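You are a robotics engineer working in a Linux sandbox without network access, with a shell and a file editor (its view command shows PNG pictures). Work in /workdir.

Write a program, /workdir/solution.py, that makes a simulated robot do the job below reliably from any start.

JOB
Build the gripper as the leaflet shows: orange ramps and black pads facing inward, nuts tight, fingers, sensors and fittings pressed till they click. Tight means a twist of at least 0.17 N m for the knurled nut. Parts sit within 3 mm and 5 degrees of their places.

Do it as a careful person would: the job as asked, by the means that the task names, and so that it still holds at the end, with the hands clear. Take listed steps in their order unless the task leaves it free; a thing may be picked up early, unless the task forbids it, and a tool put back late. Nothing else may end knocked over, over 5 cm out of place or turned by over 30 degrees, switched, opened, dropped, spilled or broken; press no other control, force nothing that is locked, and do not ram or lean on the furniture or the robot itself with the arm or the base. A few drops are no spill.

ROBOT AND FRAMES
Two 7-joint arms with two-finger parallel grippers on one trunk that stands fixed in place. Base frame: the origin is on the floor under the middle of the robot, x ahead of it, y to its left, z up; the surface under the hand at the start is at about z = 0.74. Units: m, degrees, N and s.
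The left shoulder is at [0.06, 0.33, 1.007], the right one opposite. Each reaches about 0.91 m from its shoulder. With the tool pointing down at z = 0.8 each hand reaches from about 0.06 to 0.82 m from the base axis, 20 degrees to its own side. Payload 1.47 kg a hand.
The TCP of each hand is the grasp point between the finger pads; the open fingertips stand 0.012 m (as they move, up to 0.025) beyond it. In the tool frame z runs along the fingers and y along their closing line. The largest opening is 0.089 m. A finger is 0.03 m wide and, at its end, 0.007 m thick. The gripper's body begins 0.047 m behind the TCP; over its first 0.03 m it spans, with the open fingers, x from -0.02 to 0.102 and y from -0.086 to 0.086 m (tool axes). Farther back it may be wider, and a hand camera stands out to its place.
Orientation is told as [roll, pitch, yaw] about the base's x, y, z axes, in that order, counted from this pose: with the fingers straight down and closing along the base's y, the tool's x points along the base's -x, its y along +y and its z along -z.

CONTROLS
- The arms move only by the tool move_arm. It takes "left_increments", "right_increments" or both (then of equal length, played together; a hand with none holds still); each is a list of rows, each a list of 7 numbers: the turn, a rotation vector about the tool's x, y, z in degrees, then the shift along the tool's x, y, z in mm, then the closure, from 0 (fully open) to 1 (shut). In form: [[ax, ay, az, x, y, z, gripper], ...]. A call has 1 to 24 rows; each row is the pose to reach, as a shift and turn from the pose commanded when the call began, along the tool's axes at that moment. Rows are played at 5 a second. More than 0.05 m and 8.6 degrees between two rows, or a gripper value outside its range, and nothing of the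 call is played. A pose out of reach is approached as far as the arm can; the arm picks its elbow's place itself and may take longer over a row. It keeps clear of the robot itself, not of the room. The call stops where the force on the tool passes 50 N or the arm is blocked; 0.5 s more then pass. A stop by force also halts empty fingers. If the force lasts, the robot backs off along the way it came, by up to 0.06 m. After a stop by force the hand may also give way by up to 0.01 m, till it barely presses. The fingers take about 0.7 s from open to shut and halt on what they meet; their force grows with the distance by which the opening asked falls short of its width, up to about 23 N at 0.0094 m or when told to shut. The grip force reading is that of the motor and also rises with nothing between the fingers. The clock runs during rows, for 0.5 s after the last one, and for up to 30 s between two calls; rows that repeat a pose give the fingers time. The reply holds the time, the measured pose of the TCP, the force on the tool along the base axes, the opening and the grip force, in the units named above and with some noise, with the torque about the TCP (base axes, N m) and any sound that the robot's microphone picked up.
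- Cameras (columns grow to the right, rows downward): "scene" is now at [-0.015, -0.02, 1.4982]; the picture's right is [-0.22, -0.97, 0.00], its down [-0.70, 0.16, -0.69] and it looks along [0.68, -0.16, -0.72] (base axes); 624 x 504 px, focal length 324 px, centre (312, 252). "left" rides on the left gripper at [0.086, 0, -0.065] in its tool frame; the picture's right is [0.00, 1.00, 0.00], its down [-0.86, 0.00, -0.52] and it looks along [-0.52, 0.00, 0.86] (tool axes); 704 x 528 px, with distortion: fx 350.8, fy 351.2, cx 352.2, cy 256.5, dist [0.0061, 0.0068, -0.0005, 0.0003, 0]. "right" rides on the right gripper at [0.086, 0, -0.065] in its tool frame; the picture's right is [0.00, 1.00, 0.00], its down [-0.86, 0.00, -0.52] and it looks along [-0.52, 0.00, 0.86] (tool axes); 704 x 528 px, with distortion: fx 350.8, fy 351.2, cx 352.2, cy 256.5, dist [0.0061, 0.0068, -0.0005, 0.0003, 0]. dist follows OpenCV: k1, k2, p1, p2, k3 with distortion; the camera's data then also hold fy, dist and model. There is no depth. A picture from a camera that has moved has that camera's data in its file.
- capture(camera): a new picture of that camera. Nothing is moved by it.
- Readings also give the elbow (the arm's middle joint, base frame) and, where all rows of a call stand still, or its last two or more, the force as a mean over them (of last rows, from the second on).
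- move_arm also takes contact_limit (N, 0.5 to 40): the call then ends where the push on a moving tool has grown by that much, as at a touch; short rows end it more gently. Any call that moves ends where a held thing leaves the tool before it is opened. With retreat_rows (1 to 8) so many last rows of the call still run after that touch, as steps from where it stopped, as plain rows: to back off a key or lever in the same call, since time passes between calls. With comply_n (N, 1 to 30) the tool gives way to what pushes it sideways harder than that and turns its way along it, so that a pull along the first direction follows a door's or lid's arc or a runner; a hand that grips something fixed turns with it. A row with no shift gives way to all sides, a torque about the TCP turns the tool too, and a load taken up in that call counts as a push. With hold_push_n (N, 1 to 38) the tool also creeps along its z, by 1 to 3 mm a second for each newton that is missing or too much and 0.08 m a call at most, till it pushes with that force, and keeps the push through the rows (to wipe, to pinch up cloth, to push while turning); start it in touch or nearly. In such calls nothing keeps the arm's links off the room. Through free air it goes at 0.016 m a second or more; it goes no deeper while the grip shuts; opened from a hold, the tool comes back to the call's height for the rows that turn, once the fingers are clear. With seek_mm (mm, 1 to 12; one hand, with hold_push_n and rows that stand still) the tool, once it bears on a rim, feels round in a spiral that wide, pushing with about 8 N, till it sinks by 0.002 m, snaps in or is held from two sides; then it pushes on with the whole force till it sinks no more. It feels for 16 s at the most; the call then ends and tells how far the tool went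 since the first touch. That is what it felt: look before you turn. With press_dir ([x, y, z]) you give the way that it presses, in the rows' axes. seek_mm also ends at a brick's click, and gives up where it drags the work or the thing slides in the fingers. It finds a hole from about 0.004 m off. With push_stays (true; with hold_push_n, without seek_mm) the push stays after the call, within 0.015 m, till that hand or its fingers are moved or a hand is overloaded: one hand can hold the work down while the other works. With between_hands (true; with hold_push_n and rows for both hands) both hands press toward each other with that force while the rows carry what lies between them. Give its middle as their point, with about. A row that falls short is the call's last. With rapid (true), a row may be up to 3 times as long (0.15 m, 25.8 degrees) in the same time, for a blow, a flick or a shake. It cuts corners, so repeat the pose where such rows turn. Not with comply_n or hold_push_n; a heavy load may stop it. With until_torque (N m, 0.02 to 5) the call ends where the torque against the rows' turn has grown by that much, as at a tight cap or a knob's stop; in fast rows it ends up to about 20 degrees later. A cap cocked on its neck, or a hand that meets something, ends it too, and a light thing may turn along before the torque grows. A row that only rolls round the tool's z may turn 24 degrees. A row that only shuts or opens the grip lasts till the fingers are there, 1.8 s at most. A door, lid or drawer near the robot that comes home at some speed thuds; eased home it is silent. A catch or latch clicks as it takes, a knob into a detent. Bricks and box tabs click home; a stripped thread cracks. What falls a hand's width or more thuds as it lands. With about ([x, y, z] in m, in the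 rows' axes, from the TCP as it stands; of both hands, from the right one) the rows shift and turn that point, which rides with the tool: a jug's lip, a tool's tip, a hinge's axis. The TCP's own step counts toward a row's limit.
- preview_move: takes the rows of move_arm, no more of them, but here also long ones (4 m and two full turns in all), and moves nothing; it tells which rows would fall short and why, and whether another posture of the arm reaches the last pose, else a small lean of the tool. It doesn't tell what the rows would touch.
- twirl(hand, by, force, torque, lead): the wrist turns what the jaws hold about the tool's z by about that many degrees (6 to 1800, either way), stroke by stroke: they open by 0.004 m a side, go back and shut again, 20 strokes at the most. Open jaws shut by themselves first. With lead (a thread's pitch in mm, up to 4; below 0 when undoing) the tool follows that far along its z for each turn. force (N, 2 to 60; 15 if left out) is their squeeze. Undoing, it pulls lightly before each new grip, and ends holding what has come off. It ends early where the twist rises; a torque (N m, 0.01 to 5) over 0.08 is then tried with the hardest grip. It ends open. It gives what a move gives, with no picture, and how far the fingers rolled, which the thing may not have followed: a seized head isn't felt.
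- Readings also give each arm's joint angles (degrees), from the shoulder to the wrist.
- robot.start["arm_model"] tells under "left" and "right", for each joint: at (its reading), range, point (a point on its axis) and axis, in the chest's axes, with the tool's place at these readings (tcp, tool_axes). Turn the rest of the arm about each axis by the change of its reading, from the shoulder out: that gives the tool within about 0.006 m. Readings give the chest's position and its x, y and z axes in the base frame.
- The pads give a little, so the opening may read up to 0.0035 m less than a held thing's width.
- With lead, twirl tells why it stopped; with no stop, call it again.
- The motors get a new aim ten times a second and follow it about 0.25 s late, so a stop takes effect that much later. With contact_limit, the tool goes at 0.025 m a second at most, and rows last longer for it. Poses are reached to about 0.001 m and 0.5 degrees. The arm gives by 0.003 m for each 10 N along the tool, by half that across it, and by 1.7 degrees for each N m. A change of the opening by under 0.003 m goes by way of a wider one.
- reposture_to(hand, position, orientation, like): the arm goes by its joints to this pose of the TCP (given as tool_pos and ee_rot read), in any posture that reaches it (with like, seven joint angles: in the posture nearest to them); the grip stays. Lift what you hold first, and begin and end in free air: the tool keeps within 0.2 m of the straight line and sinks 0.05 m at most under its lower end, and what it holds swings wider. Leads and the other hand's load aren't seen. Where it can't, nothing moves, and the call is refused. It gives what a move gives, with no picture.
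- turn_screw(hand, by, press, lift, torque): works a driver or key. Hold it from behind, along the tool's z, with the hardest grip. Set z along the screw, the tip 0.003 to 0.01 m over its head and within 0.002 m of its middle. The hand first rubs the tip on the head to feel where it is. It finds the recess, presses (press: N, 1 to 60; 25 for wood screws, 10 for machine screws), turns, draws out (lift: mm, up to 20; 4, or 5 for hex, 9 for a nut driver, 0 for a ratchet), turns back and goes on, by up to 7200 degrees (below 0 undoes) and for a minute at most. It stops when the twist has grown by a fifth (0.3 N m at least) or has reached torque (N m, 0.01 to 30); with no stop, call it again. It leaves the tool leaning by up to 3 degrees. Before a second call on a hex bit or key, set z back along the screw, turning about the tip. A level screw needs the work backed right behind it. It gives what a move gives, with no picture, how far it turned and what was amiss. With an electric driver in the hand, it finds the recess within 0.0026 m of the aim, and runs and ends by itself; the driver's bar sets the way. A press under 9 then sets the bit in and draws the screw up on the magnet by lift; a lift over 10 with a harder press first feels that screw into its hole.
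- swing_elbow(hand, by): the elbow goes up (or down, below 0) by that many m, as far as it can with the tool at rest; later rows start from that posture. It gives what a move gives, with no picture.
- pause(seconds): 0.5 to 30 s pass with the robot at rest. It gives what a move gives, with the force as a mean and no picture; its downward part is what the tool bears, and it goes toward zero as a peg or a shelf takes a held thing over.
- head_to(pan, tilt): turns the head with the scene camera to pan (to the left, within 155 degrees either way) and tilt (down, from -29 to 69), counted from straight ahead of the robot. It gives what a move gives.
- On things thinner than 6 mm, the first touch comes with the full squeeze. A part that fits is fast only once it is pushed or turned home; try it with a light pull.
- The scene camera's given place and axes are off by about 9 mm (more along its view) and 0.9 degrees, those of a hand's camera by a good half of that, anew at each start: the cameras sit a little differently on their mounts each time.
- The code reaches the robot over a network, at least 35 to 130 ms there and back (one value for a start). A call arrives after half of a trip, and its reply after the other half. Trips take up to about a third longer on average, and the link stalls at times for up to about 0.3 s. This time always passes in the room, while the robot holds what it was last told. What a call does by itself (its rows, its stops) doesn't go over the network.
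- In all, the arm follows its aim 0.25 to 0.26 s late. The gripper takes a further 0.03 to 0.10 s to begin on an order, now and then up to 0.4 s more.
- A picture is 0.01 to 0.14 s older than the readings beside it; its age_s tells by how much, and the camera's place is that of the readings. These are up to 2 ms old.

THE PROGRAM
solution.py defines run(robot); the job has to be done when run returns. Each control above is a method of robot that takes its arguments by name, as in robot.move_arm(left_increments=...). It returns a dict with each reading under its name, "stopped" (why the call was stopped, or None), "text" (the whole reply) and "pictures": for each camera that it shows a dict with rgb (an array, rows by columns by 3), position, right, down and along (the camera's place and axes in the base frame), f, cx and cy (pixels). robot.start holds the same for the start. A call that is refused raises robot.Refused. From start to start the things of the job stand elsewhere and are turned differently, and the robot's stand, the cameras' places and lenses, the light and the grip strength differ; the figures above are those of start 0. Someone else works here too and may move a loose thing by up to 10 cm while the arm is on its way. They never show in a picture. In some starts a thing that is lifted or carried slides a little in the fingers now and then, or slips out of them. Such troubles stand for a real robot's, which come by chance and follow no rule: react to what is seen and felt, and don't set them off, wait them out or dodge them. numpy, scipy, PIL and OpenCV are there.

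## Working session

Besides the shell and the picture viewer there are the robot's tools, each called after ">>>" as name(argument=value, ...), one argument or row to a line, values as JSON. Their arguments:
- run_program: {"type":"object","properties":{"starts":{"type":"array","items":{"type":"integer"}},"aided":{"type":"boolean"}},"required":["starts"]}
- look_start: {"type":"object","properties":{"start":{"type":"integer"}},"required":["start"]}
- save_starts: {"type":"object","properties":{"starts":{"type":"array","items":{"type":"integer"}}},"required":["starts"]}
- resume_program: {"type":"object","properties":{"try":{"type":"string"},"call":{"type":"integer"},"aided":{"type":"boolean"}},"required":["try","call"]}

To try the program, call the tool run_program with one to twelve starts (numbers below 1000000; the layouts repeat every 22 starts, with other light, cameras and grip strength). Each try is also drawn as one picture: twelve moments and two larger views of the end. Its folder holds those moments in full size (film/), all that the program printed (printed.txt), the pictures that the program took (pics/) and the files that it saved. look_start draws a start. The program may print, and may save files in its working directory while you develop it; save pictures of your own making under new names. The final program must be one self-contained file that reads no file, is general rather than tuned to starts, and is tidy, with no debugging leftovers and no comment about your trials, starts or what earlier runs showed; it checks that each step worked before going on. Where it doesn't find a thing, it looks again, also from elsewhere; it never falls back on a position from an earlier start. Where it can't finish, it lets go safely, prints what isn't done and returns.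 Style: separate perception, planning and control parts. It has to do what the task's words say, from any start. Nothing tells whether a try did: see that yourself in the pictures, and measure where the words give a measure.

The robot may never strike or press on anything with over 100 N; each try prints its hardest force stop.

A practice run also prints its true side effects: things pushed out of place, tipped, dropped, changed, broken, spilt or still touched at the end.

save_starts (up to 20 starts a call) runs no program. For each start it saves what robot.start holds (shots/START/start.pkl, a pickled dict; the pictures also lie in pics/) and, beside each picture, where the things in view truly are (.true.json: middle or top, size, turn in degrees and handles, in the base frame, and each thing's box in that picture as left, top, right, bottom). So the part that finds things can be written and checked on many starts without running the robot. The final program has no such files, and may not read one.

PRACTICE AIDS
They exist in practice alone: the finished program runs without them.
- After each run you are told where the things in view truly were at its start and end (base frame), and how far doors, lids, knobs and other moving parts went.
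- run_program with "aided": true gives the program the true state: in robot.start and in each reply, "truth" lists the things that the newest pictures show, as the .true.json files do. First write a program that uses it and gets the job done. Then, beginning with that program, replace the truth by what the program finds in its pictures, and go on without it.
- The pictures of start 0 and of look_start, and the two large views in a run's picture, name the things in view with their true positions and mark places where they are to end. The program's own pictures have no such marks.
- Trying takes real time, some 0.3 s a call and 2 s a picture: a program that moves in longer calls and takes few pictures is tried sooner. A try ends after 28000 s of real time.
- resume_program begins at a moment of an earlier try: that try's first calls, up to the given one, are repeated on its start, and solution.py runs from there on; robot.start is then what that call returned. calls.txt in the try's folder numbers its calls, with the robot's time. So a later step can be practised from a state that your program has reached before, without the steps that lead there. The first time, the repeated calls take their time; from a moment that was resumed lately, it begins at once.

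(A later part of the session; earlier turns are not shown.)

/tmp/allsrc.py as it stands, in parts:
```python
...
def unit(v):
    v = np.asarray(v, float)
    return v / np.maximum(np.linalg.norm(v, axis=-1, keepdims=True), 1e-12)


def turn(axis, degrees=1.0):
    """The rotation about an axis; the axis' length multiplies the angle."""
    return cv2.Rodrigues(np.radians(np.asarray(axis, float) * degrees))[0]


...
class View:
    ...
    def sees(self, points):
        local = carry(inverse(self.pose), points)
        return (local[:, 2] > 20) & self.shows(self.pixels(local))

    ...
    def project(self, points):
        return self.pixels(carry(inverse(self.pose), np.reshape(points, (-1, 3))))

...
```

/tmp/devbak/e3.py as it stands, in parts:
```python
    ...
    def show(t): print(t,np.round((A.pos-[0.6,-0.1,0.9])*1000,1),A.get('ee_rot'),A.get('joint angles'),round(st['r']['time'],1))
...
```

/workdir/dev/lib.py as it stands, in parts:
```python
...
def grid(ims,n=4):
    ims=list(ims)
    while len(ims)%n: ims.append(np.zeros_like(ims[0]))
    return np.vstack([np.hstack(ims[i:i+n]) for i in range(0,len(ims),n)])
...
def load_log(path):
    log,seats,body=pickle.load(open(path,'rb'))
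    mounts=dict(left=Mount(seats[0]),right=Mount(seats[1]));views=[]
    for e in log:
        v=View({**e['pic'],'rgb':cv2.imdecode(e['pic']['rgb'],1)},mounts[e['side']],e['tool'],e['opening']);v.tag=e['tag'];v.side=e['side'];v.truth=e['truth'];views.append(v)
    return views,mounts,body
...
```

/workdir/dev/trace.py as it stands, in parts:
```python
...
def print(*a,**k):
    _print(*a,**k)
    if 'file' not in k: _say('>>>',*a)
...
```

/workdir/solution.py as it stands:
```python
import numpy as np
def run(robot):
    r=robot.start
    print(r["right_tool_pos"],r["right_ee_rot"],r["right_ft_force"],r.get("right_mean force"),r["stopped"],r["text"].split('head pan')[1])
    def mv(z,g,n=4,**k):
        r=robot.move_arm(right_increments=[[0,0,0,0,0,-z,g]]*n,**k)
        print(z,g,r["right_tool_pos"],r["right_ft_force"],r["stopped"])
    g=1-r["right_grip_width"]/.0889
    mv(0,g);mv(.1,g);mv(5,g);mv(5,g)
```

View /tmp/show.png

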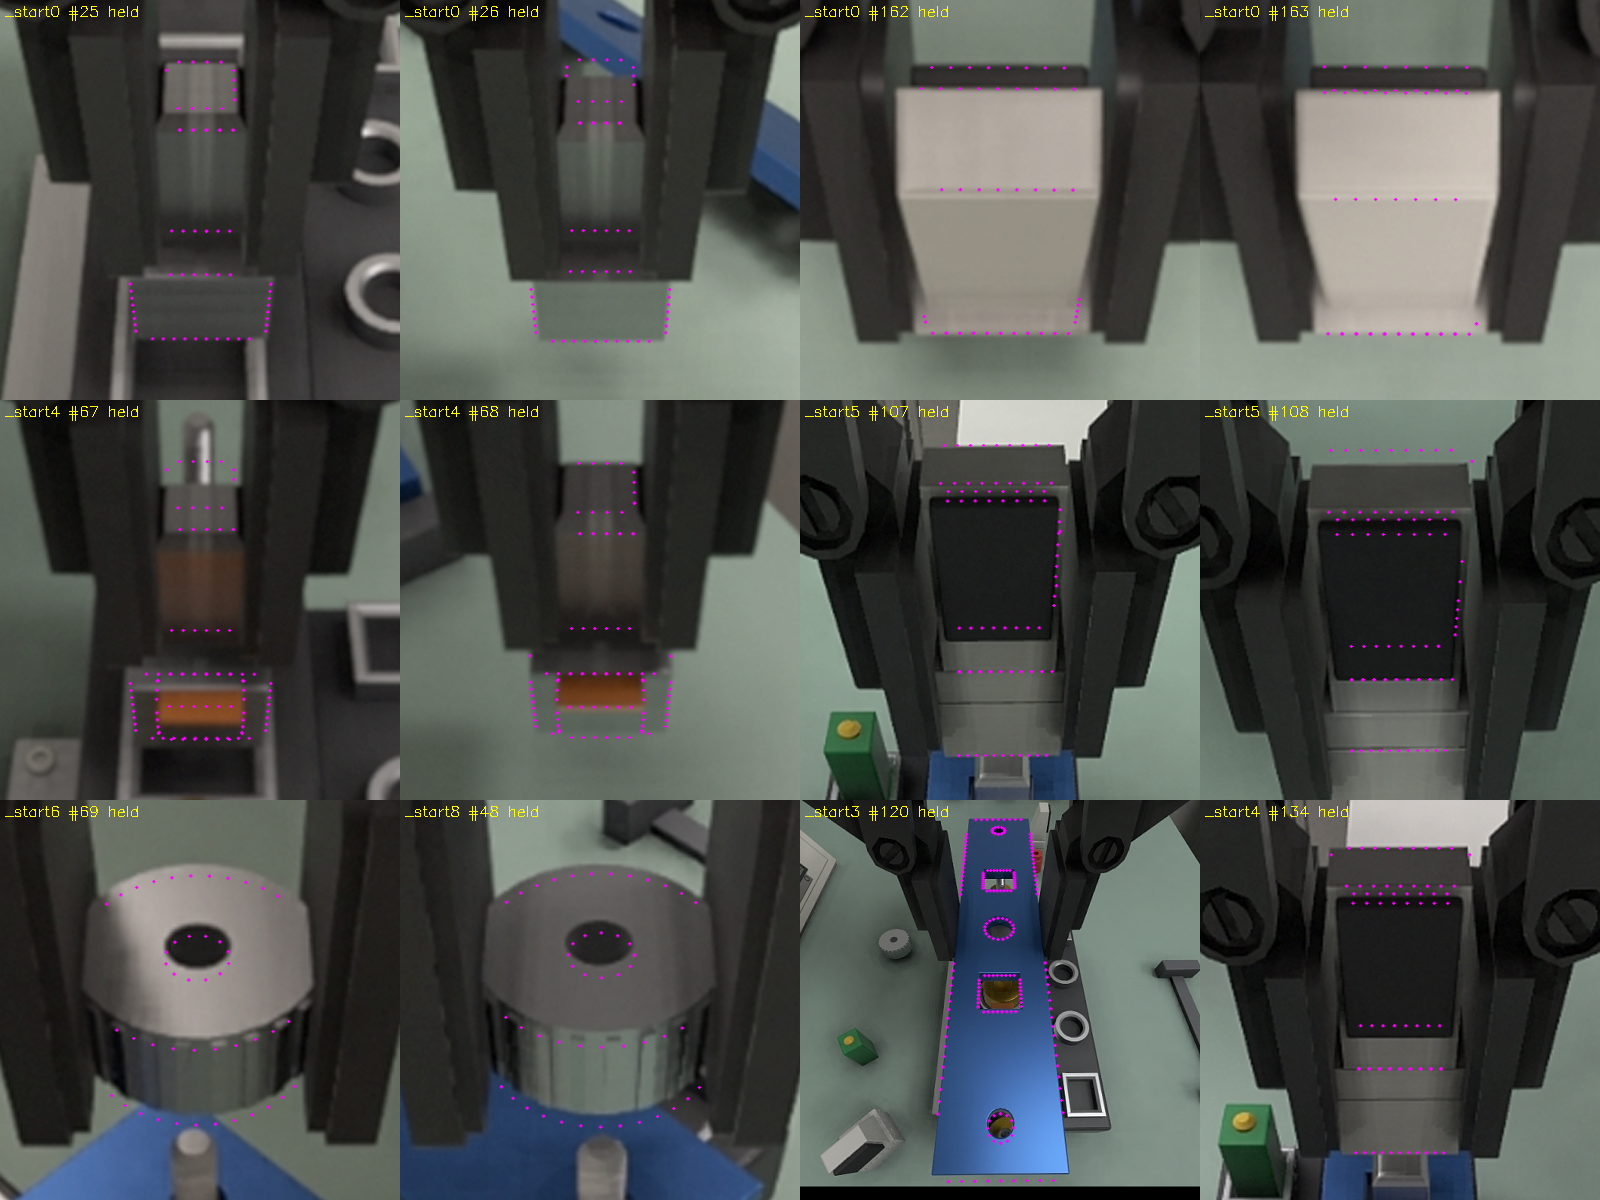

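```bash
cd /workdir && grep -B6 -A6 "was refused" runs/027_start8/trace.txt | cut -c1-200; grep -h "seek_mm" runs/027_*/trace.txt | cut -c1-170 | head -30; grep -h "twirl" runs/027_*/trace.txt | grep -v "rolled': 720" | cut -c1-220 | sed 's/the twist at the wrist rose to the torque asked for/TORQUE/'
```

```text
1176.8 >>> right finger: there is no way to take such a part
1191.3      r reposture_to {} F[ 0.3 -0.4 -0.1] w88.8 g0.0  
1225.3      l reposture_to {} F[-0.4 -0.3  0.3] w88.7 g0.0  
1251.2 MAP 16 views (to #147) body [629.9  -90.21 740.08] -0.04: 1/1 []
1251.2 >>> right finger: there is no way to take such a part
1265.6      r reposture_to {} F[0.3 0.1 0.5] w88.8 g0.0  
1296.9 >>> right finger: reposture_to was refused: it found no way there; nothing moved
1301.1      l reposture_to {} F[-0.4  0.1 -0.1] w88.7 g0.0  
1335.1      l reposture_to {} F[ 0.5 -0.8  0.6] w88.7 g0.1  
1361.0 MAP 16 views (to #171) body [629.9  -90.21 740.08] -0.04: 1/1 []
1361.0 >>> right finger: there is no way to take such a part
1375.1      r reposture_to {} F[-0.9 -0.6  0.2] w88.8 g0.0  
1410.7      l reposture_to {} F[-0.8 -0.5 -0.4] w88.7 g0.1  
 496.2      r move_arm {'seek_mm': 3} rel.goal [-0.21  0.74 21.9 ] F[-0.7 -1.3  0.6] w15.2 g22.7 stopped in row 4 (right hand): it sank and bears again, or is held from t
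 506.7      r move_arm {'seek_mm': 3} rel.goal [-0.61 -0.16 -0.8 ] F[0.  0.1 0.6] w14.8 g22.9 stopped in row 4 (right hand): it sank and bears again, or is held from two 
 613.1      r move_arm {'seek_mm': 3} rel.goal [ 0.87  0.22 -0.3 ] F[0.1 0.4 1.4] w35.9 g23.3 stopped in row 4 (right hand): it sank and bears again, or is held from two 
 120.8      r move_arm {'seek_mm': 3} rel.goal [-1.07 -0.31 -0.2 ] F[ 0.8 -0.3 -0.7] w21.8 g20.3 stopped in row 4 (right hand): it sank and bears again, or is held from t
 706.4      r move_arm {'seek_mm': 3} rel.goal [-0.37 -0.74  0.1 ] F[ 0.  -0.6  1. ] w14.8 g21.2 stopped in row 4 (right hand): it sank and bears again, or is held from t
 456.8      l move_arm {'seek_mm': 3} rel.goal [0.12 0.12 0.1 ] F[ 0.4 -0.8  0.7] w15.1 g27.7 stopped in row 4 (left hand): it sank and bears again, or is held from two s
 497.2      r move_arm {'seek_mm': 3} rel.goal [ 0.1  -0.82 -0.1 ] F[-0.2 -0.5  1.3] w15.5 g27.7 stopped in row 4 (right hand): it sank and bears again, or is held from t
 532.7      r move_arm {'seek_mm': 3} rel.goal [-0.89 -1.1  -0.38] F[1.2 0.4 0.6] w36.1 g27.4 stopped in row 4 (right hand): it sank and bears again, or is held from two 
 796.2      r move_arm {'seek_mm': 3} rel.goal [-0.38 -0.37  5.8 ] F[ 0.5 -0.5  0.9] w23.3 g27.8 stopped in row 4 (right hand): it sank and bears again, or is held from t
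1062.4      l move_arm {'seek_mm': 3} rel.goal [-0.97  0.03 -0.11] F[ 0.  -1.1  1.1] w14.0 g28.2 stopped in row 4 (left hand): it sank and bears again, or is held from tw
 363.5      r move_arm {'seek_mm': 3} rel.goal [ 0.17 -0.47 -0.7 ] F[0.6 0.4 1. ] w15.5 g21.9 stopped in row 4 (right hand): it sank and bears again, or is held from two 
 426.8      l move_arm {'seek_mm': 3} rel.goal [-0.79  1.05  5.6 ] F[ 0.8 -0.1  0.3] w23.5 g21.9 stopped in row 4 (left hand): it sank and bears again, or is held from tw
 850.6      r move_arm {'seek_mm': 3} rel.goal [ 0.06  0.   -0.2 ] F[0.8 0.3 0.4] w15.7 g22.5 stopped in row 4 (right hand): it sank and bears again, or is held from two 
 882.3      r move_arm {'seek_mm': 3} rel.goal [-1.6 -0.2 -0.4] F[ 0.3 -0.2  0.7] w14.0 g21.8 stopped in row 4 (right hand): it sank and bears again, or is held from two 
 120.5      l move_arm {'seek_mm': 3} rel.goal [ 0.79 -0.08 -0.3 ] F[-1.   1.2  0.8] w22.1 g26.8 stopped in row 4 (left hand): it sank and bears again, or is held from tw
 412.3      l move_arm {'seek_mm': 3} rel.goal [ 0.05  0.08 -0.07] F[-0.5  0.4  1.4] w35.9 g27.2 stopped in row 4 (left hand): it sank and bears again, or is held from tw
 303.1      r move_arm {'seek_mm': 3} rel.goal [-0.7   0.15 -1.08] F[ 3.3 -6.5  6.6] w36.1 g28.3  {'the right tool went since the first touch': [-0.0011, 0.0002, -0.0008]
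 845.1      r move_arm {'seek_mm': 3} rel.goal [-0.74  0.08  0.1 ] F[ 0.8 -0.1 -0.4] w13.9 g28.0 stopped in row 4 (right hand): it sank and bears again, or is held from t
 798.5      r twirl {'by': 720, 'torque': 0.23} rel.goal [0.45 0.43 1.3 ] F[-0.7 -1.  -0.7] w35.5 g0.1 TORQUE {'fingers rolled': 11.0, 'strokes': 2}
 812.3      r twirl {'by': 90, 'torque': 0.23} rel.goal [0.25 0.43 0.2 ] F[-0.4  0.   0. ] w37.7 g0.1 TORQUE {'fingers rolled': 17.0, 'strokes': 2}
1014.4      r twirl {'by': 720, 'torque': 0.23} rel.goal [ 0.03 -0.34  0.3 ] F[-0.7  0.6 -0.6] w35.6 g0.1 TORQUE {'fingers rolled': 21.0, 'strokes': 2}
1030.2      r twirl {'by': 90, 'torque': 0.23} rel.goal [-0.57 -0.34  0.6 ] F[-0.2  0.2  0. ] w37.8 g0.0 TORQUE {'fingers rolled': 41.0, 'strokes': 2}
1078.5      l twirl {'by': 720, 'torque': 0.23} rel.goal [-0.24  0.16  0.1 ] F[ 0.3 -0.4  0.6] w35.7 g0.0 TORQUE {'fingers rolled': 2.0, 'strokes': 2}
1091.3      l twirl {'by': 90, 'torque': 0.23} rel.goal [ 0.16 -0.34  0.6 ] F[ 0.1  0.3 -0.1] w37.6 g0.1 TORQUE {'fingers rolled': 11.0, 'strokes': 2}
 711.0      r twirl {'by': 720, 'torque': 0.23} rel.goal [-0.77  0.41 -0.6 ] F[0.2 0.1 0.2] w35.0 g0.2 TORQUE {'fingers rolled': 21.0, 'strokes': 2}
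 724.1      r twirl {'by': 90, 'torque': 0.23} rel.goal [0.13 0.11 0.5 ] F[ 0.3 -0.5 -0.2] w37.2 g0.0 TORQUE {'fingers rolled': 1.0, 'strokes': 2}
 946.0      r twirl {'by': 720, 'torque': 0.23} rel.goal [ 0.32  0.33 -0.3 ] F[ 0.4 -0.4  0.9] w35.1 g0.1 TORQUE {'fingers rolled': 12.0, 'strokes': 2}
 960.0      r twirl {'by': 90, 'torque': 0.23} rel.goal [ 0.52  0.33 -0.3 ] F[0.4 0.2 0. ] w37.1 g0.1 TORQUE {'fingers rolled': 18.0, 'strokes': 2}
 588.8      l twirl {'by': 720, 'torque': 0.23} rel.goal [ 0.11 -0.25 -0.2 ] F[-0.4  0.4 -0.1] w35.7 g0.0 TORQUE {'fingers rolled': 11.0, 'strokes': 2}
 602.7      l twirl {'by': 90, 'torque': 0.23} rel.goal [-0.19  0.15  0.8 ] F[ 0.  -0.3  0.2] w37.6 g0.1 TORQUE {'fingers rolled': 21.0, 'strokes': 2}
 785.3      r twirl {'by': 720, 'torque': 0.23} rel.goal [-0.5   0.31  0.71] F[ 0.1 -0.4  0.1] w35.6 g0.0 TORQUE {'fingers rolled': 11.0, 'strokes': 2}
 799.4      r twirl {'by': 90, 'torque': 0.23} rel.goal [-0.4   0.21 -0.89] F[0.  0.  0.2] w37.2 g0.1 TORQUE {'fingers rolled': 17.0, 'strokes': 2}
 665.6      l twirl {'by': 720, 'torque': 0.23} rel.goal [ 0.76 -0.73  0.1 ] F[ 0.8  1.  -0.6] w35.2 g0.1 TORQUE {'fingers rolled': 164.0, 'strokes': 4}
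 677.6      l twirl {'by': 90, 'torque': 0.23} rel.goal [-0.14  0.07 -0.1 ] F[ 0.4 -0.5  0.4] w36.3 g0.0 TORQUE {'fingers rolled': 2.0, 'strokes': 2}
 907.9      r twirl {'by': 720, 'torque': 0.23} rel.goal [-0.25 -0.4   0.5 ] F[ 0.4  0.8 -0.2] w37.3 g0.1 TORQUE {'fingers rolled': 193.0, 'strokes': 4}
 920.9      r twirl {'by': 90, 'torque': 0.23} rel.goal [ 0.05 -0.2   0.3 ] F[0.3 0.3 0.3] w37.3 g0.0 TORQUE {'fingers rolled': 12.0, 'strokes': 2}
 508.0      r twirl {'by': 720, 'torque': 0.23} rel.goal [ 0.03 -0.11  0.3 ] F[ 0.5 -0.2 -0.7] w35.1 g0.1 TORQUE {'fingers rolled': 2.0, 'strokes': 2}
 520.8      r twirl {'by': 90, 'torque': 0.23} rel.goal [-0.27 -0.01  0.1 ] F[-1.1  0.2  0.2] w36.2 g0.1 TORQUE {'fingers rolled': 2.0, 'strokes': 2}
 738.0      r twirl {'by': 720, 'torque': 0.23} rel.goal [-0.06 -0.01  0.2 ] F[-0.2 -0.7  0.1] w35.2 g0.0 TORQUE {'fingers rolled': 12.0, 'strokes': 2}
 752.1      r twirl {'by': 90, 'torque': 0.23} rel.goal [-0.26 -0.21 -1.5 ] F[-0.3  0.8  0.4] w37.4 g0.0 TORQUE {'fingers rolled': 18.0, 'strokes': 2}
```

```bash
cd /workdir && ls; ls shots | tr '\n' ' '; ls looks* 2>/dev/null | head; python - <<'EOF'
import json,glob
f=sorted(glob.glob('/workdir/shots/3/pics/*.true.json'))[-1]
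d=json.load(open(f));print(type(d));print(str(d)[:1200])
EOF
```

```text
build.sh
dev
layout_stats.py
pics
runs
shots
solution.py
src
start0
v
0 1 10 11 12 13 14 15 16 17 18 19 2 20 21 22 23 3 4 5 6 7 8 9 <class 'dict'>
{'time_s': 0.0, 'things': [{'name': 'brass piston', 'centre': [0.464, 0.105, 0.752], 'size': [0.022, 0.022, 0.024], 'yaw': -66.0, 'tilt': 0, 'foot_top_z': [0.74, 0.763], 'box': [271, 278, 279, 286]}, {'name': 'guide bar', 'centre': [0.526, 0.003, 0.743], 'size': [0.176, 0.036, 0.006], 'yaw': -88.0, 'tilt': 0, 'foot_top_z': [0.74, 0.746], 'box': [280, 260, 335, 272]}, {'name': 'sliding jaw', 'centre': [0.51, 0.167, 0.758], 'size': [0.034, 0.02, 0.037], 'yaw': -103.0, 'tilt': 0, 'foot_top_z': [0.74, 0.777], 'box': [251, 263, 263, 275]}, {'name': 'spacer bush', 'centre': [0.699, -0.178, 0.748], 'size': [0.016, 0.016, 0.016], 'yaw': 8.0, 'tilt': 0, 'foot_top_z': [0.74, 0.756]}, {'name': 'sliding jaw', 'centre': [0.67, -0.102, 0.758], 'size': [0.034, 0.02, 0.037], 'yaw': -127.0, 'tilt': 0, 'foot_top_z': [0.74, 0.777], 'box': [332, 226, 342, 238]}, {'name': 'spacer bush', 'centre': [0.731, -0.014, 0.748], 'size': [0.016, 0.016, 0.016], 'yaw': 63.0, 'tilt': 0, 'foot_top_z': [0.74, 0.756]}, {'name': 'gripper finger', 'centre': [0.706, 0.084, 0.766], 'size': [0.024, 0.022, 0.052], 'yaw': -48.0, 'tilt': 0, 'foot_top_z': [0.74, 0.792], 'box': [280, 216, 290, 229]}, {'name': 'knurled nut', 'ce
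```

```bash
cd /workdir && ls pics v | head -40; ls runs | head -40 | tr '\n' ' '; cat > /tmp/t.py <<'EOF'
exec(open('/workdir/dev/lib.py').read())
# rectify the leaflet as seen in survey pictures of several starts
ims=[]
for s in (0,1,2,3,4,5,6,8):
    views,mounts,body=load_log(f'/workdir/runs/027_start{s}/log.pkl')
    best=None
    for v in views[2:]:
        for t in v.truth or []:
            if t['name']=='gripper leaflet': L=t
    c=np.array(L['centre'])*1000;R=turn(Z,L['yaw']+90)
    up=R@unit((193,0,265));right=R@np.array((0,-1,0.))
    g=np.stack(np.meshgrid(np.linspace(-210,210,560),np.linspace(160,-160,426)),-1)
    P=c+g[...,:1]*right+g[...,1:]*up
    sc=[v.sees(P[::20,::20].reshape(-1,3)).mean() for v in views[2:]]
    v=views[2+int(np.argmax(sc))]
    im=cv2.remap(np.ascontiguousarray(v.rgb[...,::-1]),v.project(P).reshape(426,560,2).astype(np.float32),None,cv2.INTER_CUBIC)
    ims.append(im);print(s,max(sc),L)
cv2.imwrite('/tmp/show.png',grid(ims,3))
EOF
python /tmp/t.py
```

```text
pics:

v:
a.png
all0.png
all1.png
b.png
body.png
g.png
grip.png
l003.png
l006.png
l008.png
l010.png
l012.png
l015.png
l017.png
l019.png
l022.png
l024.png
l026.png
l029.png
002_start1 004_start1 005_start7 006_start7 007_start7 008_start7 009_start7 010_start7 011_start7 012_start110 012_start111 012_start112 012_start113 012_start123 012_start124 012_start126 012_start127 012_start130 012_start131 013_start7 014_start7 015_start7 016_start7 017_start7 018_start7 019_start12 019_start17 019_start3 019_start7 020_start12 020_start7 021_start12 022_start12 023_start12 024_start12 025_start12 026_start12 027_start0 027_start1 027_start2 0 0.45454545454545453 {'name': 'gripper leaflet', 'centre': [0.91, -0.042, 0.873], 'size': [0.42, 0.193, 0.265], 'yaw': -91.0, 'tilt': 0, 'foot_top_z':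 [0.74, 1.005]}
1 0.46266233766233766 {'name': 'gripper leaflet', 'centre': [0.964, 0.01, 0.873], 'size': [0.42, 0.193, 0.265], 'yaw': -90.0, 'tilt': 0, 'foot_top_z': [0.74, 1.005]}
2 0.44805194805194803 {'name': 'gripper leaflet', 'centre': [0.908, -0.128, 0.873], 'size': [0.42, 0.193, 0.265], 'yaw': -92.0, 'tilt': 0, 'foot_top_z': [0.74, 1.005]}
3 0.4301948051948052 {'name': 'gripper leaflet', 'centre': [0.914, 0.01, 0.873], 'size': [0.42, 0.193, 0.265], 'yaw': -90.0, 'tilt': 0, 'foot_top_z': [0.74, 1.005]}
4 0.46266233766233766 {'name': 'gripper leaflet', 'centre': [0.914, -0.078, 0.873], 'size': [0.42, 0.193, 0.265], 'yaw': -90.0, 'tilt': 0, 'foot_top_z': [0.74, 1.005]}
5 0.45616883116883117 {'name': 'gripper leaflet', 'centre': [0.913, -0.028, 0.873], 'size': [0.42, 0.193, 0.265], 'yaw': -89.0, 'tilt': 0, 'foot_top_z': [0.74, 1.005]}
6 0.43344155844155846 {'name': 'gripper leaflet', 'centre': [0.914, 0.01, 0.873], 'size': [0.42, 0.193, 0.265], 'yaw': -90.0, 'tilt': 0, 'foot_top_z': [0.74, 1.005]}
8 0.461038961038961 {'name': 'gripper leaflet', 'centre': [0.914, -0.09, 0.873], 'size': [0.42, 0.193, 0.265], 'yaw': -90.0, 'tilt': 0, 'foot_top_z': [0.74, 1.005]}
```

View /tmp/show.png

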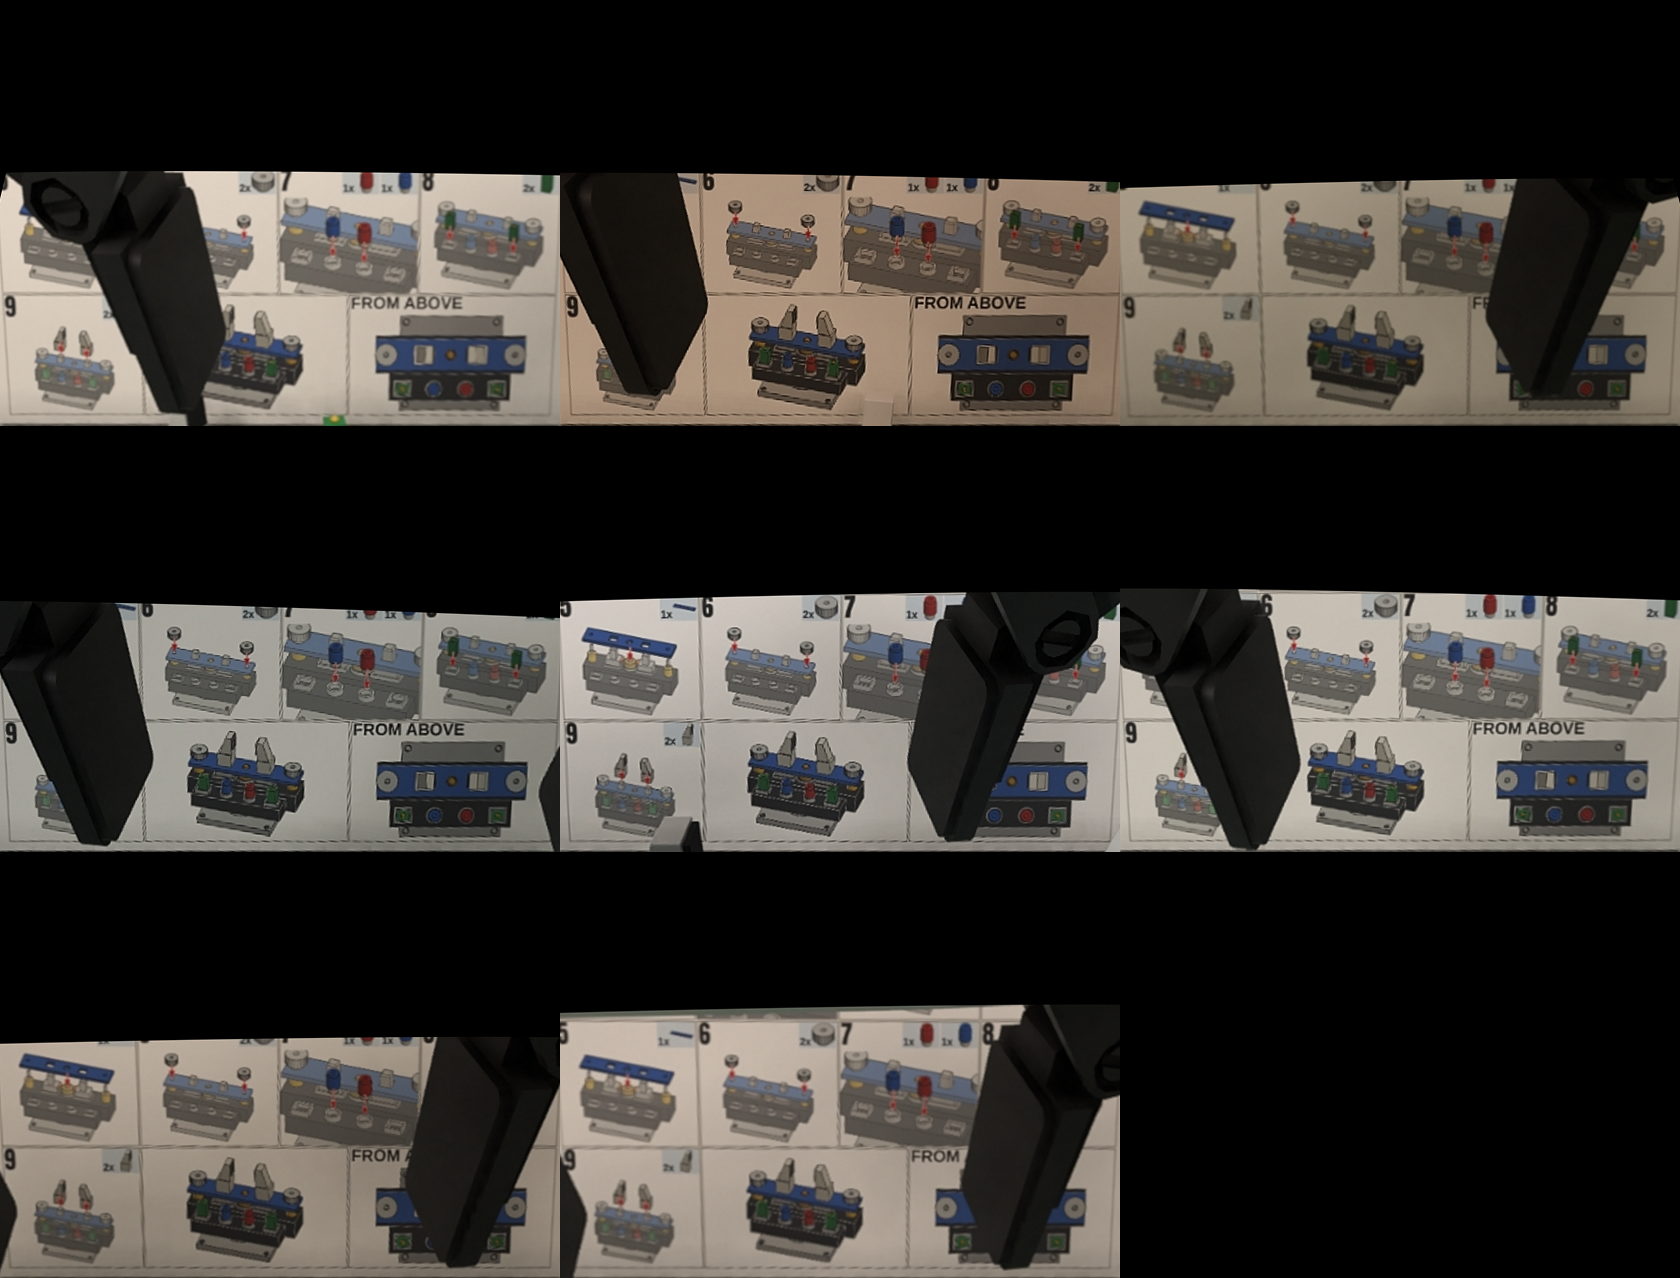

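```bash
cd /workdir && ls && cat build.sh && wc -l src/* && cat src/a_head.py src/b_geometry.py src/c_models.py
```

```text
build.sh
dev
layout_stats.py
pics
runs
shots
solution.py
src
start0
v
#!/bin/bash
# build.sh [extra files]: concatenates src/*.py and the extras into solution.py
cd /workdir; cat src/*.py "$@" > solution.py; python -c "import ast;ast.parse(open('solution.py').read())"; wc -l solution.py
   17 src/a_head.py
  217 src/b_geometry.py
  177 src/c_models.py
  178 src/d_vision.py
   89 src/e_body.py
  379 src/f_parts.py
  125 src/g_space.py
  228 src/h_plan.py
  196 src/i_control.py
  315 src/j_job.py
 1921 total
"""Builds the parallel gripper of the leaflet with a two-armed robot.

Parts of this file: geometry, models of the kit, perception, planning, control, and the job itself.
Lengths are in mm and angles in degrees, except where the robot is called.
"""
import contextlib
import functools
import itertools
import re
from dataclasses import dataclass, field, replace

import cv2
import numpy as np
from scipy.optimize import least_squares
from scipy.spatial import ConvexHull
from scipy.spatial.transform import Rotation


# ======================================================================================================================
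# Geometry
# ======================================================================================================================

X, Y, Z = np.eye(3)


def unit(v):
    v = np.asarray(v, float)
    return v / np.maximum(np.linalg.norm(v, axis=-1, keepdims=True), 1e-12)


def turn(axis, degrees=1.0):
    """The rotation about an axis; the axis' length multiplies the angle."""
    return cv2.Rodrigues(np.radians(np.asarray(axis, float) * degrees))[0]


def turn_vector(rotation):
    return Rotation.from_matrix(rotation).as_rotvec(degrees=True)


def frame(position=(0, 0, 0), rotation=None):
    pose = np.eye(4)
    pose[:3, 3] = position
    if rotation is not None:
        pose[:3, :3] = rotation
    return pose


def inverse(pose):
    return frame(-pose[:3, :3].T @ pose[:3, 3], pose[:3, :3].T)


def carry(pose, points):
    return np.asarray(points, float) @ pose[:3, :3].T + pose[:3, 3]


def shifted(pose, by):
    return frame(pose[:3, 3] + by, pose[:3, :3])


def nudged(pose, step):
    """The pose shifted by step[:3] and turned about its own origin by step[3:], both in the outer axes."""
    return frame(pose[:3, 3] + step[:3], turn(step[3:]) @ pose[:3, :3])


def gap_between(a, b):
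    """Distance and angle between two poses."""
    return np.linalg.norm(a[:3, 3] - b[:3, 3]), np.linalg.norm(turn_vector(a[:3, :3] @ b[:3, :3].T))


def blend(a, b, share):
    rotation = turn(turn_vector(b[:3, :3] @ a[:3, :3].T), share) @ a[:3, :3]
    return frame(a[:3, 3] + share * (b[:3, 3] - a[:3, 3]), rotation)


def angle_between(a, b):
    return np.degrees(np.arccos(np.clip(unit(a) @ unit(b), -1, 1)))


def bearing(vector):
    return np.degrees(np.arctan2(vector[1], vector[0]))


def wrapped(degrees, period=360.0):
    return (degrees + period / 2) % period - period / 2


DOWN = np.diag([-1.0, 1.0, -1.0])


def attitude(yaw, lean=(0, 0, 0)):
    """The tool's rotation: fingers down, turned by yaw, then leant by a level rotation vector."""
    return turn(lean) @ turn(Z, yaw) @ DOWN


def lean_of(axis):
    """The level rotation vector that takes the vertical to this axis."""
    return unit(np.cross(Z, axis)) * angle_between(Z, axis)


def yaw_and_lean(rotation):
    lean = lean_of(-rotation[:, 2])
    return bearing(-(turn(lean, -1) @ rotation)[:, 0]), lean


def circle_points(radius, z, x=0.0, y=0.0, count=20):
    angles = np.arange(count) * 2 * np.pi / count
    return np.c_[x + radius * np.cos(angles), y + radius * np.sin(angles), np.full(count, float(z))]


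def rectangle_points(xs, ys, z):
    return np.array([(xs[0], ys[0], z), (xs[1], ys[0], z), (xs[1], ys[1], z), (xs[0], ys[1], z)], float)


class Solid:
    """A convex piece of a thing. A round one keeps (x, y, radius, low, high) in `drum`."""

    def __init__(self, points, colour="steel", drum=None):
        self.points, self.colour, self.drum = np.asarray(points, float), colour, drum
        hull, self.bounds = ConvexHull(self.points), (self.points.min(axis=0), self.points.max(axis=0))
        planes, self.volume = hull.equations, hull.volume
        repeated = np.tril(planes[:, :3] @ planes[:, :3].T > 0.99999, -1).any(axis=1)
        self.planes = planes[~repeated]

    def corners(self):
        """The sharp edges, as pairs of points."""
        on = np.abs(self.points @ self.planes[:, :3].T + self.planes[:, 3]) < 0.01
        shared = np.triu(on.astype(int) @ on.T.astype(int), 1)
        return [(self.points[i], self.points[j]) for i, j in np.argwhere(shared >= 2)]

    def wires(self, spacing=2.5):
        """Points along the edges."""
        lines = [np.linspace(a, b, 2 + int(np.linalg.norm(a - b) / spacing))[1:-1] for a, b in self.corners()]
        return np.vstack([self.points] + lines)

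    def distance(self, points):
        """A lower bound of the distance of points from the solid; below zero inside."""
        return (points @ self.planes[:, :3].T + self.planes[:, 3]).max(axis=-1)

    def entry(self, starts, ways, shrink=0.0):
        """Where the rays start + t * way, t from 0 to 1, enter the solid; infinite where they miss it."""
        depth = -(starts @ self.planes[:, :3].T + self.planes[:, 3] + shrink)
        rate = ways @ self.planes[:, :3].T
        rate[np.abs(rate) < 1e-9] = 1e-9
        t = depth / rate
        enter, leave = np.where(rate < 0, t, 0).max(axis=1), np.where(rate > 0, t, 1).min(axis=1)
        return np.where(np.maximum(enter, 0) < np.minimum(leave, 1), enter, np.inf)


def box(xs, ys, zs, colour="steel"):
    return Solid(list(itertools.product(xs, ys, zs)), colour)


def drum(radius, zs, colour="steel", x=0.0, y=0.0):
    return Solid(np.vstack([circle_points(radius, z, x, y) for z in zs]), colour, (x, y, radius, *zs))


def both(value):
    return -value, value


def line_mark(a, b, spacing, bright=(0, 0, 0)):
    """Samples of a straight edge: rows of point, tangent and the way to its brighter side (zero if unknown)."""
    count = max(1, int(round(np.linalg.norm(b - a) / spacing)))
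    share = 0.08 + 0.84 * (np.arange(count)[:, None] + 0.5) / count
    return np.c_[a + share * (b - a), np.tile(unit(b - a), (count, 1)), np.tile(bright, (count, 1))]


def circle_mark(radius, z, x=0.0, y=0.0, spacing=2.0, brighter_outside=0):
    points = circle_points(radius, z, x, y, max(12, int(2 * np.pi * radius / spacing)))
    outward = unit(points - (x, y, z))
    return np.c_[points, np.cross(Z, outward), brighter_outside * outward]


def rectangle_marks(xs, ys, z, spacing=2.0, brighter_outside=0):
    corners = rectangle_points(sorted(xs), sorted(ys), z)
    sides = zip(corners, np.roll(corners, -1, axis=0))
    return [line_mark(a, b, spacing, brighter_outside * np.cross(unit(b - a), Z)) for a, b in sides]


class Shape:
    """A rigid thing: convex solids, and the edges by which it is known in a picture."""

    def __init__(self, solids, marks=(), outlined=None, spacing=2.0):
        self.solids, self.spacing = list(solids), spacing
        outlined = self.solids if outlined is None else outlined
        self.drums = [solid.drum for solid in outlined if solid.drum]
        self.marks = list(marks)
        for solid in outlined:
            if solid.drum:
                x, y, radius, *heights = solid.drum
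                self.marks += [circle_mark(radius, z, x, y, spacing) for z in heights]
            else:
                self.marks += [line_mark(a, b, spacing) for a, b in solid.corners() if np.linalg.norm(a - b) > 3.5]
        self.samples = np.vstack(self.marks) if self.marks else np.zeros((0, 9))
        self.points = np.vstack([solid.points for solid in self.solids])
        self.wires = np.vstack([solid.wires() for solid in self.solids])
        self.middle = (self.points.min(axis=0) + self.points.max(axis=0)) / 2
        self.mass_centre = np.average([solid.points.mean(axis=0) for solid in self.solids], 0, [solid.volume for solid in self.solids])
        self.radius = np.linalg.norm(self.points - self.middle, axis=1).max()

    def edges(self, eye):
        """The edge samples that an eye at this point sees, with the flanks of round pieces."""
        samples = [self.samples]
        for x, y, radius, low, high in self.drums:
            distance = np.hypot(eye[0] - x, eye[1] - y)
            if distance > 1.5 * radius:
                for angle in np.arctan2(eye[1] - y, eye[0] - x) + np.array(both(np.arccos(radius / distance))):
                    foot = np.array([x + radius * np.cos(angle), y + radius * np.sin(angle), low])
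                    samples.append(line_mark(foot, foot + (high - low) * Z, self.spacing))
        samples = np.vstack(samples)
        return samples[~self.hides(samples[:, :3], eye, 0.15)]

    def hides(self, points, eye, shrink=0.0):
        ways = eye - points
        hidden = np.zeros(len(points), bool)
        nearest = np.clip(((self.middle - points) * ways).sum(axis=1) / (ways * ways).sum(axis=1), 0, 1)
        near = np.linalg.norm(points + nearest[:, None] * ways - self.middle, axis=1) < self.radius - min(shrink, 0)
        if near.any():
            for solid in self.solids:
                hidden[near] |= np.isfinite(solid.entry(points[near], ways[near], shrink))
        return hidden

    def distance(self, points):
        return np.min([solid.distance(points) for solid in self.solids], axis=0)

    def far_to_near(self, eye):
        """The solids in the order for painting: each one sits on a face of the solid that it touches."""
        order = [self.solids[0]]
        for solid in self.solids[1:]:
            centre = solid.points.mean(axis=0)
            host = min(order, key=lambda other: other.distance(centre))
            face = host.planes[(host.planes @ np.r_[centre, 1]).argmax()]
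            order.insert(len(order) if face @ np.r_[eye, 1] > 0 else 0, solid)
        return order


# ======================================================================================================================
# Models of the kit and of the hand
# ======================================================================================================================

STUD_Y, JAW_Y, FITTING_Y, SENSOR_Y, SOCKET_X = 76.0, 32.0, 19.0, 56.0, -40.0
DECK, LEDGE, BAR_LEVEL, BAR_TOP, STUD_TOP = 52.0, 44.0, 68.0, 74.0, 86.0
FULL_OPENING = 88.9


def body_shape():
    """The gripper body. Its origin is on the table under the piston; the sockets' ledge lies toward -x."""
    solids = [box((-64.5, 44.5), both(60), (0, 10.5)), drum(32, (10.5, 24), "black", x=-10),
              box(both(22), both(88), (24, DECK), "black"), box((-54, -22), both(72), (24, LEDGE), "black"),
              drum(13.8, (DECK, 57))]
    marks = [circle_mark(13.82, 57, brighter_outside=-1)]
    for side in (-1, 1):
        pocket, socket = side * JAW_Y + np.array(both(17.76)), side * SENSOR_Y + np.array(both(10.4))
        across = SOCKET_X + np.array(both(9.44))
        marks += rectangle_marks(both(13.46), pocket, 57, 2.5, -1) + rectangle_marks(across, socket, 51, 2.5, -1)
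        marks.append(circle_mark(9.57, 51, SOCKET_X, side * FITTING_Y, brighter_outside=-1))
        solids += [box(both(13.46), pocket, (DECK, 57)), box(across, socket, (LEDGE, 51)),
                   drum(9.57, (LEDGE, 51), x=SOCKET_X, y=side * FITTING_Y), drum(3, (DECK, STUD_TOP), y=side * STUD_Y)]
    return Shape(solids, marks, outlined=[])


def leaflet_shape(foot, y_low, y_high, floor):
    """The room that a leaflet on its stand may take: it rises from its foot and leans back."""
    side = ((foot, floor), (foot + 170, floor + 290), (foot + 250, floor + 290), (foot + 250, floor))
    return Shape([Solid([(x, y, z) for x, z in side for y in (y_low - 5, y_high + 5)])], outlined=[])


def piston_shape():
    return Shape([drum(11, (0, 14), "brass"), drum(5, (14, 22.8), "brass")])


def jaw_shape():
    """The ramp points along +x."""
    ramp = box((14, 19.6), both(6), (8, 16), "orange")
    tip = Solid(np.vstack([rectangle_points(both(6), both(6), 35), rectangle_points(both(4.35), both(4.35), 37)]))
    return Shape([box(both(14), both(10), (0, 16)), box(both(6), both(6), (16, 35)), tip, ramp])


def bush_shape():
    return Shape([drum(8, (0, 16), "yellow")], [circle_mark(3.33, z, brighter_outside=1) for z in (0, 16)])


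def bar_shape():
    """Its length lies along y."""
    marks = [circle_mark(6.2, 6)]
    for side in (-1, 1):
        marks += [circle_mark(3.65, 6, y=side * STUD_Y)] + rectangle_marks(both(7.7), side * JAW_Y + np.array(both(7.7)), 6)
    return Shape([box(both(18), both(88), (0, 6), "blue")], marks, spacing=4)


def nut_shape():
    return Shape([drum(7, (0, 5)), drum(12.5, (5, 16))], [circle_mark(3.25, 16)])


def fitting_shape(colour):
    solids = [drum(6, (0, 7.5)), drum(7.9, (7.5, 21.4), colour), drum(6.7, (21.4, 26), colour)]
    return Shape(solids, [circle_mark(2.85, 26, brighter_outside=1)], outlined=solids[1:])


def sensor_shape():
    """Its wider side lies along y."""
    return Shape([box(both(6), both(7), (0, 27.5), "green"), drum(2.9, (27.5, 28), "yellow")])


def finger_shape():
    """The pad looks along +x."""
    blade = Solid([(x, y, z) for x, z in ((-11, 21.5), (11, 21.5), (11, 52), (2.4, 52)) for y in both(9)], "white")
    return Shape([box(both(11), both(11), (0, 21.5), "white"), blade, box((11, 13), both(8), (32, 51), "black")])


@dataclass(frozen=True)
class Pinch:
    """Two opposite faces to hold a part by. `axis` is their bearing in the part's frame; None on a round part."""
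    axis: float | None
    width: float
    breadth: float
    low: float
    high: float
    tips: float | None = None  # height of the fingertips for fitting the part; None if it can't be fitted so


@dataclass(frozen=True, eq=False)
class Kind:
    name: str
    shape: Shape
    symmetry: int  # how many turns about its axis look alike; 0 for a round part
    pinches: tuple
    count: int

    def rests(self):
        """The poses in which it can rest on a table, with its middle over the origin; upright comes first."""
        faces = Solid(self.shape.points).planes
        downs = {0: (-Z, X, Z), 1: (-Z, X, -X, Y, -Y, Z), 2: (-Z, X, Y, Z)}[self.symmetry]
        rests = []
        for down in downs:
            room = -(faces[:, :3] @ self.shape.mass_centre + faces[:, 3]) / np.maximum(faces[:, :3] @ down, 1e-6)
            normal = faces[room.argmin(), :3] if self.symmetry or down[2] else unit(faces[room.argmin(), :3] * (1, 0, 1))
            rotation = turn(lean_of(-normal), -1) if normal[2] < 0.99 else turn(X, 180)
            middle, low = rotation @ self.shape.middle, (self.shape.points @ rotation[2]).min()
            rests.append(frame((-middle[0], -middle[1], -low), rotation))
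        return rests


PISTON = Kind("piston", piston_shape(), 0, (Pinch(None, 22, 0, 0, 14, 6.5), Pinch(None, 10, 0, 14, 22.5)), 1)
JAW = Kind("jaw", jaw_shape(), 1, (Pinch(90, 20, 28, 0, 16, 6.5), Pinch(90, 12, 12, 16, 35, 17.5),
                                   Pinch(0, 12, 12, 16, 35, 17.5)), 2)
BUSH = Kind("bush", bush_shape(), 0, (Pinch(None, 16, 0, 0, 16, 3.0),), 2)
BAR = Kind("guide bar", bar_shape(), 2, (Pinch(0, 36, 176, 0, 6, 1.0),), 1)
NUT = Kind("nut", nut_shape(), 0, (Pinch(None, 25, 0, 5, 16, 4.0),), 2)
BLUE_FITTING = Kind("blue fitting", fitting_shape("blue"), 0, (Pinch(None, 16, 0, 7.5, 21.4, 9.0),), 1)
RED_FITTING = Kind("red fitting", fitting_shape("red"), 0, BLUE_FITTING.pinches, 1)
SENSOR = Kind("sensor", sensor_shape(), 2, (Pinch(90, 14, 12, 0, 27.5, 9.0), Pinch(0, 12, 14, 0, 27.5, 9.0)), 2)
FINGER = Kind("finger", finger_shape(), 1, (Pinch(90, 22, 22, 0, 21.5, 3.0), Pinch(0, 22, 22, 0, 21.5)), 2)
KINDS = (PISTON, JAW, BUSH, BAR, NUT, BLUE_FITTING, RED_FITTING, SENSOR, FINGER)
BODY = body_shape()


@dataclass(frozen=True, eq=False)
class Seat:
    """Where a part belongs, in the body's frame."""
    name: str
    kind: Kind
    pose: np.ndarray
    depth: float  # the part first meets its counterpart this far above the seat
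    fixing: str = "lay"


def leaflet_steps():
    """The seats, step by step. Left is the body's +y side."""
    def pair(kind, x, y, z, depth, fixing="lay", facing=0):
        return [Seat(f"{name} {kind.name}", kind, frame((x, side * y, z), turn(Z, -facing * side)), depth, fixing)
                for name, side in (("left", 1), ("right", -1))]

    return [[Seat("piston", PISTON, frame((0, 0, DECK)), 5)],
            pair(JAW, 0, JAW_Y, DECK, 7, facing=90),
            pair(BUSH, 0, STUD_Y, DECK, STUD_TOP - DECK),
            [Seat("guide bar", BAR, frame((0, 0, BAR_LEVEL)), 21)],
            pair(NUT, 0, STUD_Y, BAR_TOP, STUD_TOP - BAR_TOP, "screw"),
            [Seat(kind.name, kind, frame((SOCKET_X, side * FITTING_Y, LEDGE)), 7, "click")
             for kind, side in ((BLUE_FITTING, 1), (RED_FITTING, -1))],
            pair(SENSOR, SOCKET_X, SENSOR_Y, LEDGE, 7, "click"),
            pair(FINGER, 0, JAW_Y, BAR_TOP + 1.2, 14, "click", facing=90)]


def settled(kind, pose, floor):
    """The pose in which a part comes to rest when it is let go on the table."""
    rest = max(kind.rests, key=lambda rest: rest[2, :3] @ pose[2, :3])
    rotation = turn(lean_of(pose[:3, :3] @ rest[2, :3]), -1) @ pose[:3, :3] if kind.symmetry or pose[2, 2] > 0.7 else pose[:3, :3]
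    middle = carry(pose, kind.shape.middle) - rotation @ kind.shape.middle
    return frame((*middle[:2], floor - (kind.shape.points @ rotation[2]).min()), rotation)


def fingertip(opening):
    """How far the fingertips stand beyond the TCP: the fingers swing on links 55 mm long."""
    return np.sqrt(55.0 ** 2 - (opening / 2 - 9) ** 2) - 30.04


@functools.lru_cache(maxsize=None)
def hand_shape(opening):
    """The gripper with its camera, in the tool's frame. The two pads come first."""
    tip, half = fingertip(opening), opening / 2
    pad = [(x, y, z) for y in (half, half + 7) for x, z in
           ((-15, tip - 38), (15, tip - 38), (-15, tip - 2), (15, tip - 2), (-13, tip), (13, tip))]
    back = box(both(10), (half + 6, half + 13), (tip - 45, tip - 8)).points
    links = [(x, y, z) for x in both(13) for y, z in
             ((half + 1, tip - 38), (half + 16, tip - 38), (half + 28, tip - 55), (max(half + 42, 55), -60), (10, -50), (10, -68))]
    solids = [Solid(np.array(points) * (1, side, 1), "black") for points in (pad, back, links) for side in (-1, 1)]
    palm = Solid(np.vstack([rectangle_points(both(25), both(54), -47), rectangle_points(both(38), both(54), -120)]))
    solids += [palm, box((25, 110), both(22), (-100, -52)), box((-57, -25), both(16), (-125, -76)), drum(50, (-290, -120))]
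    return Shape(solids, outlined=[])
```

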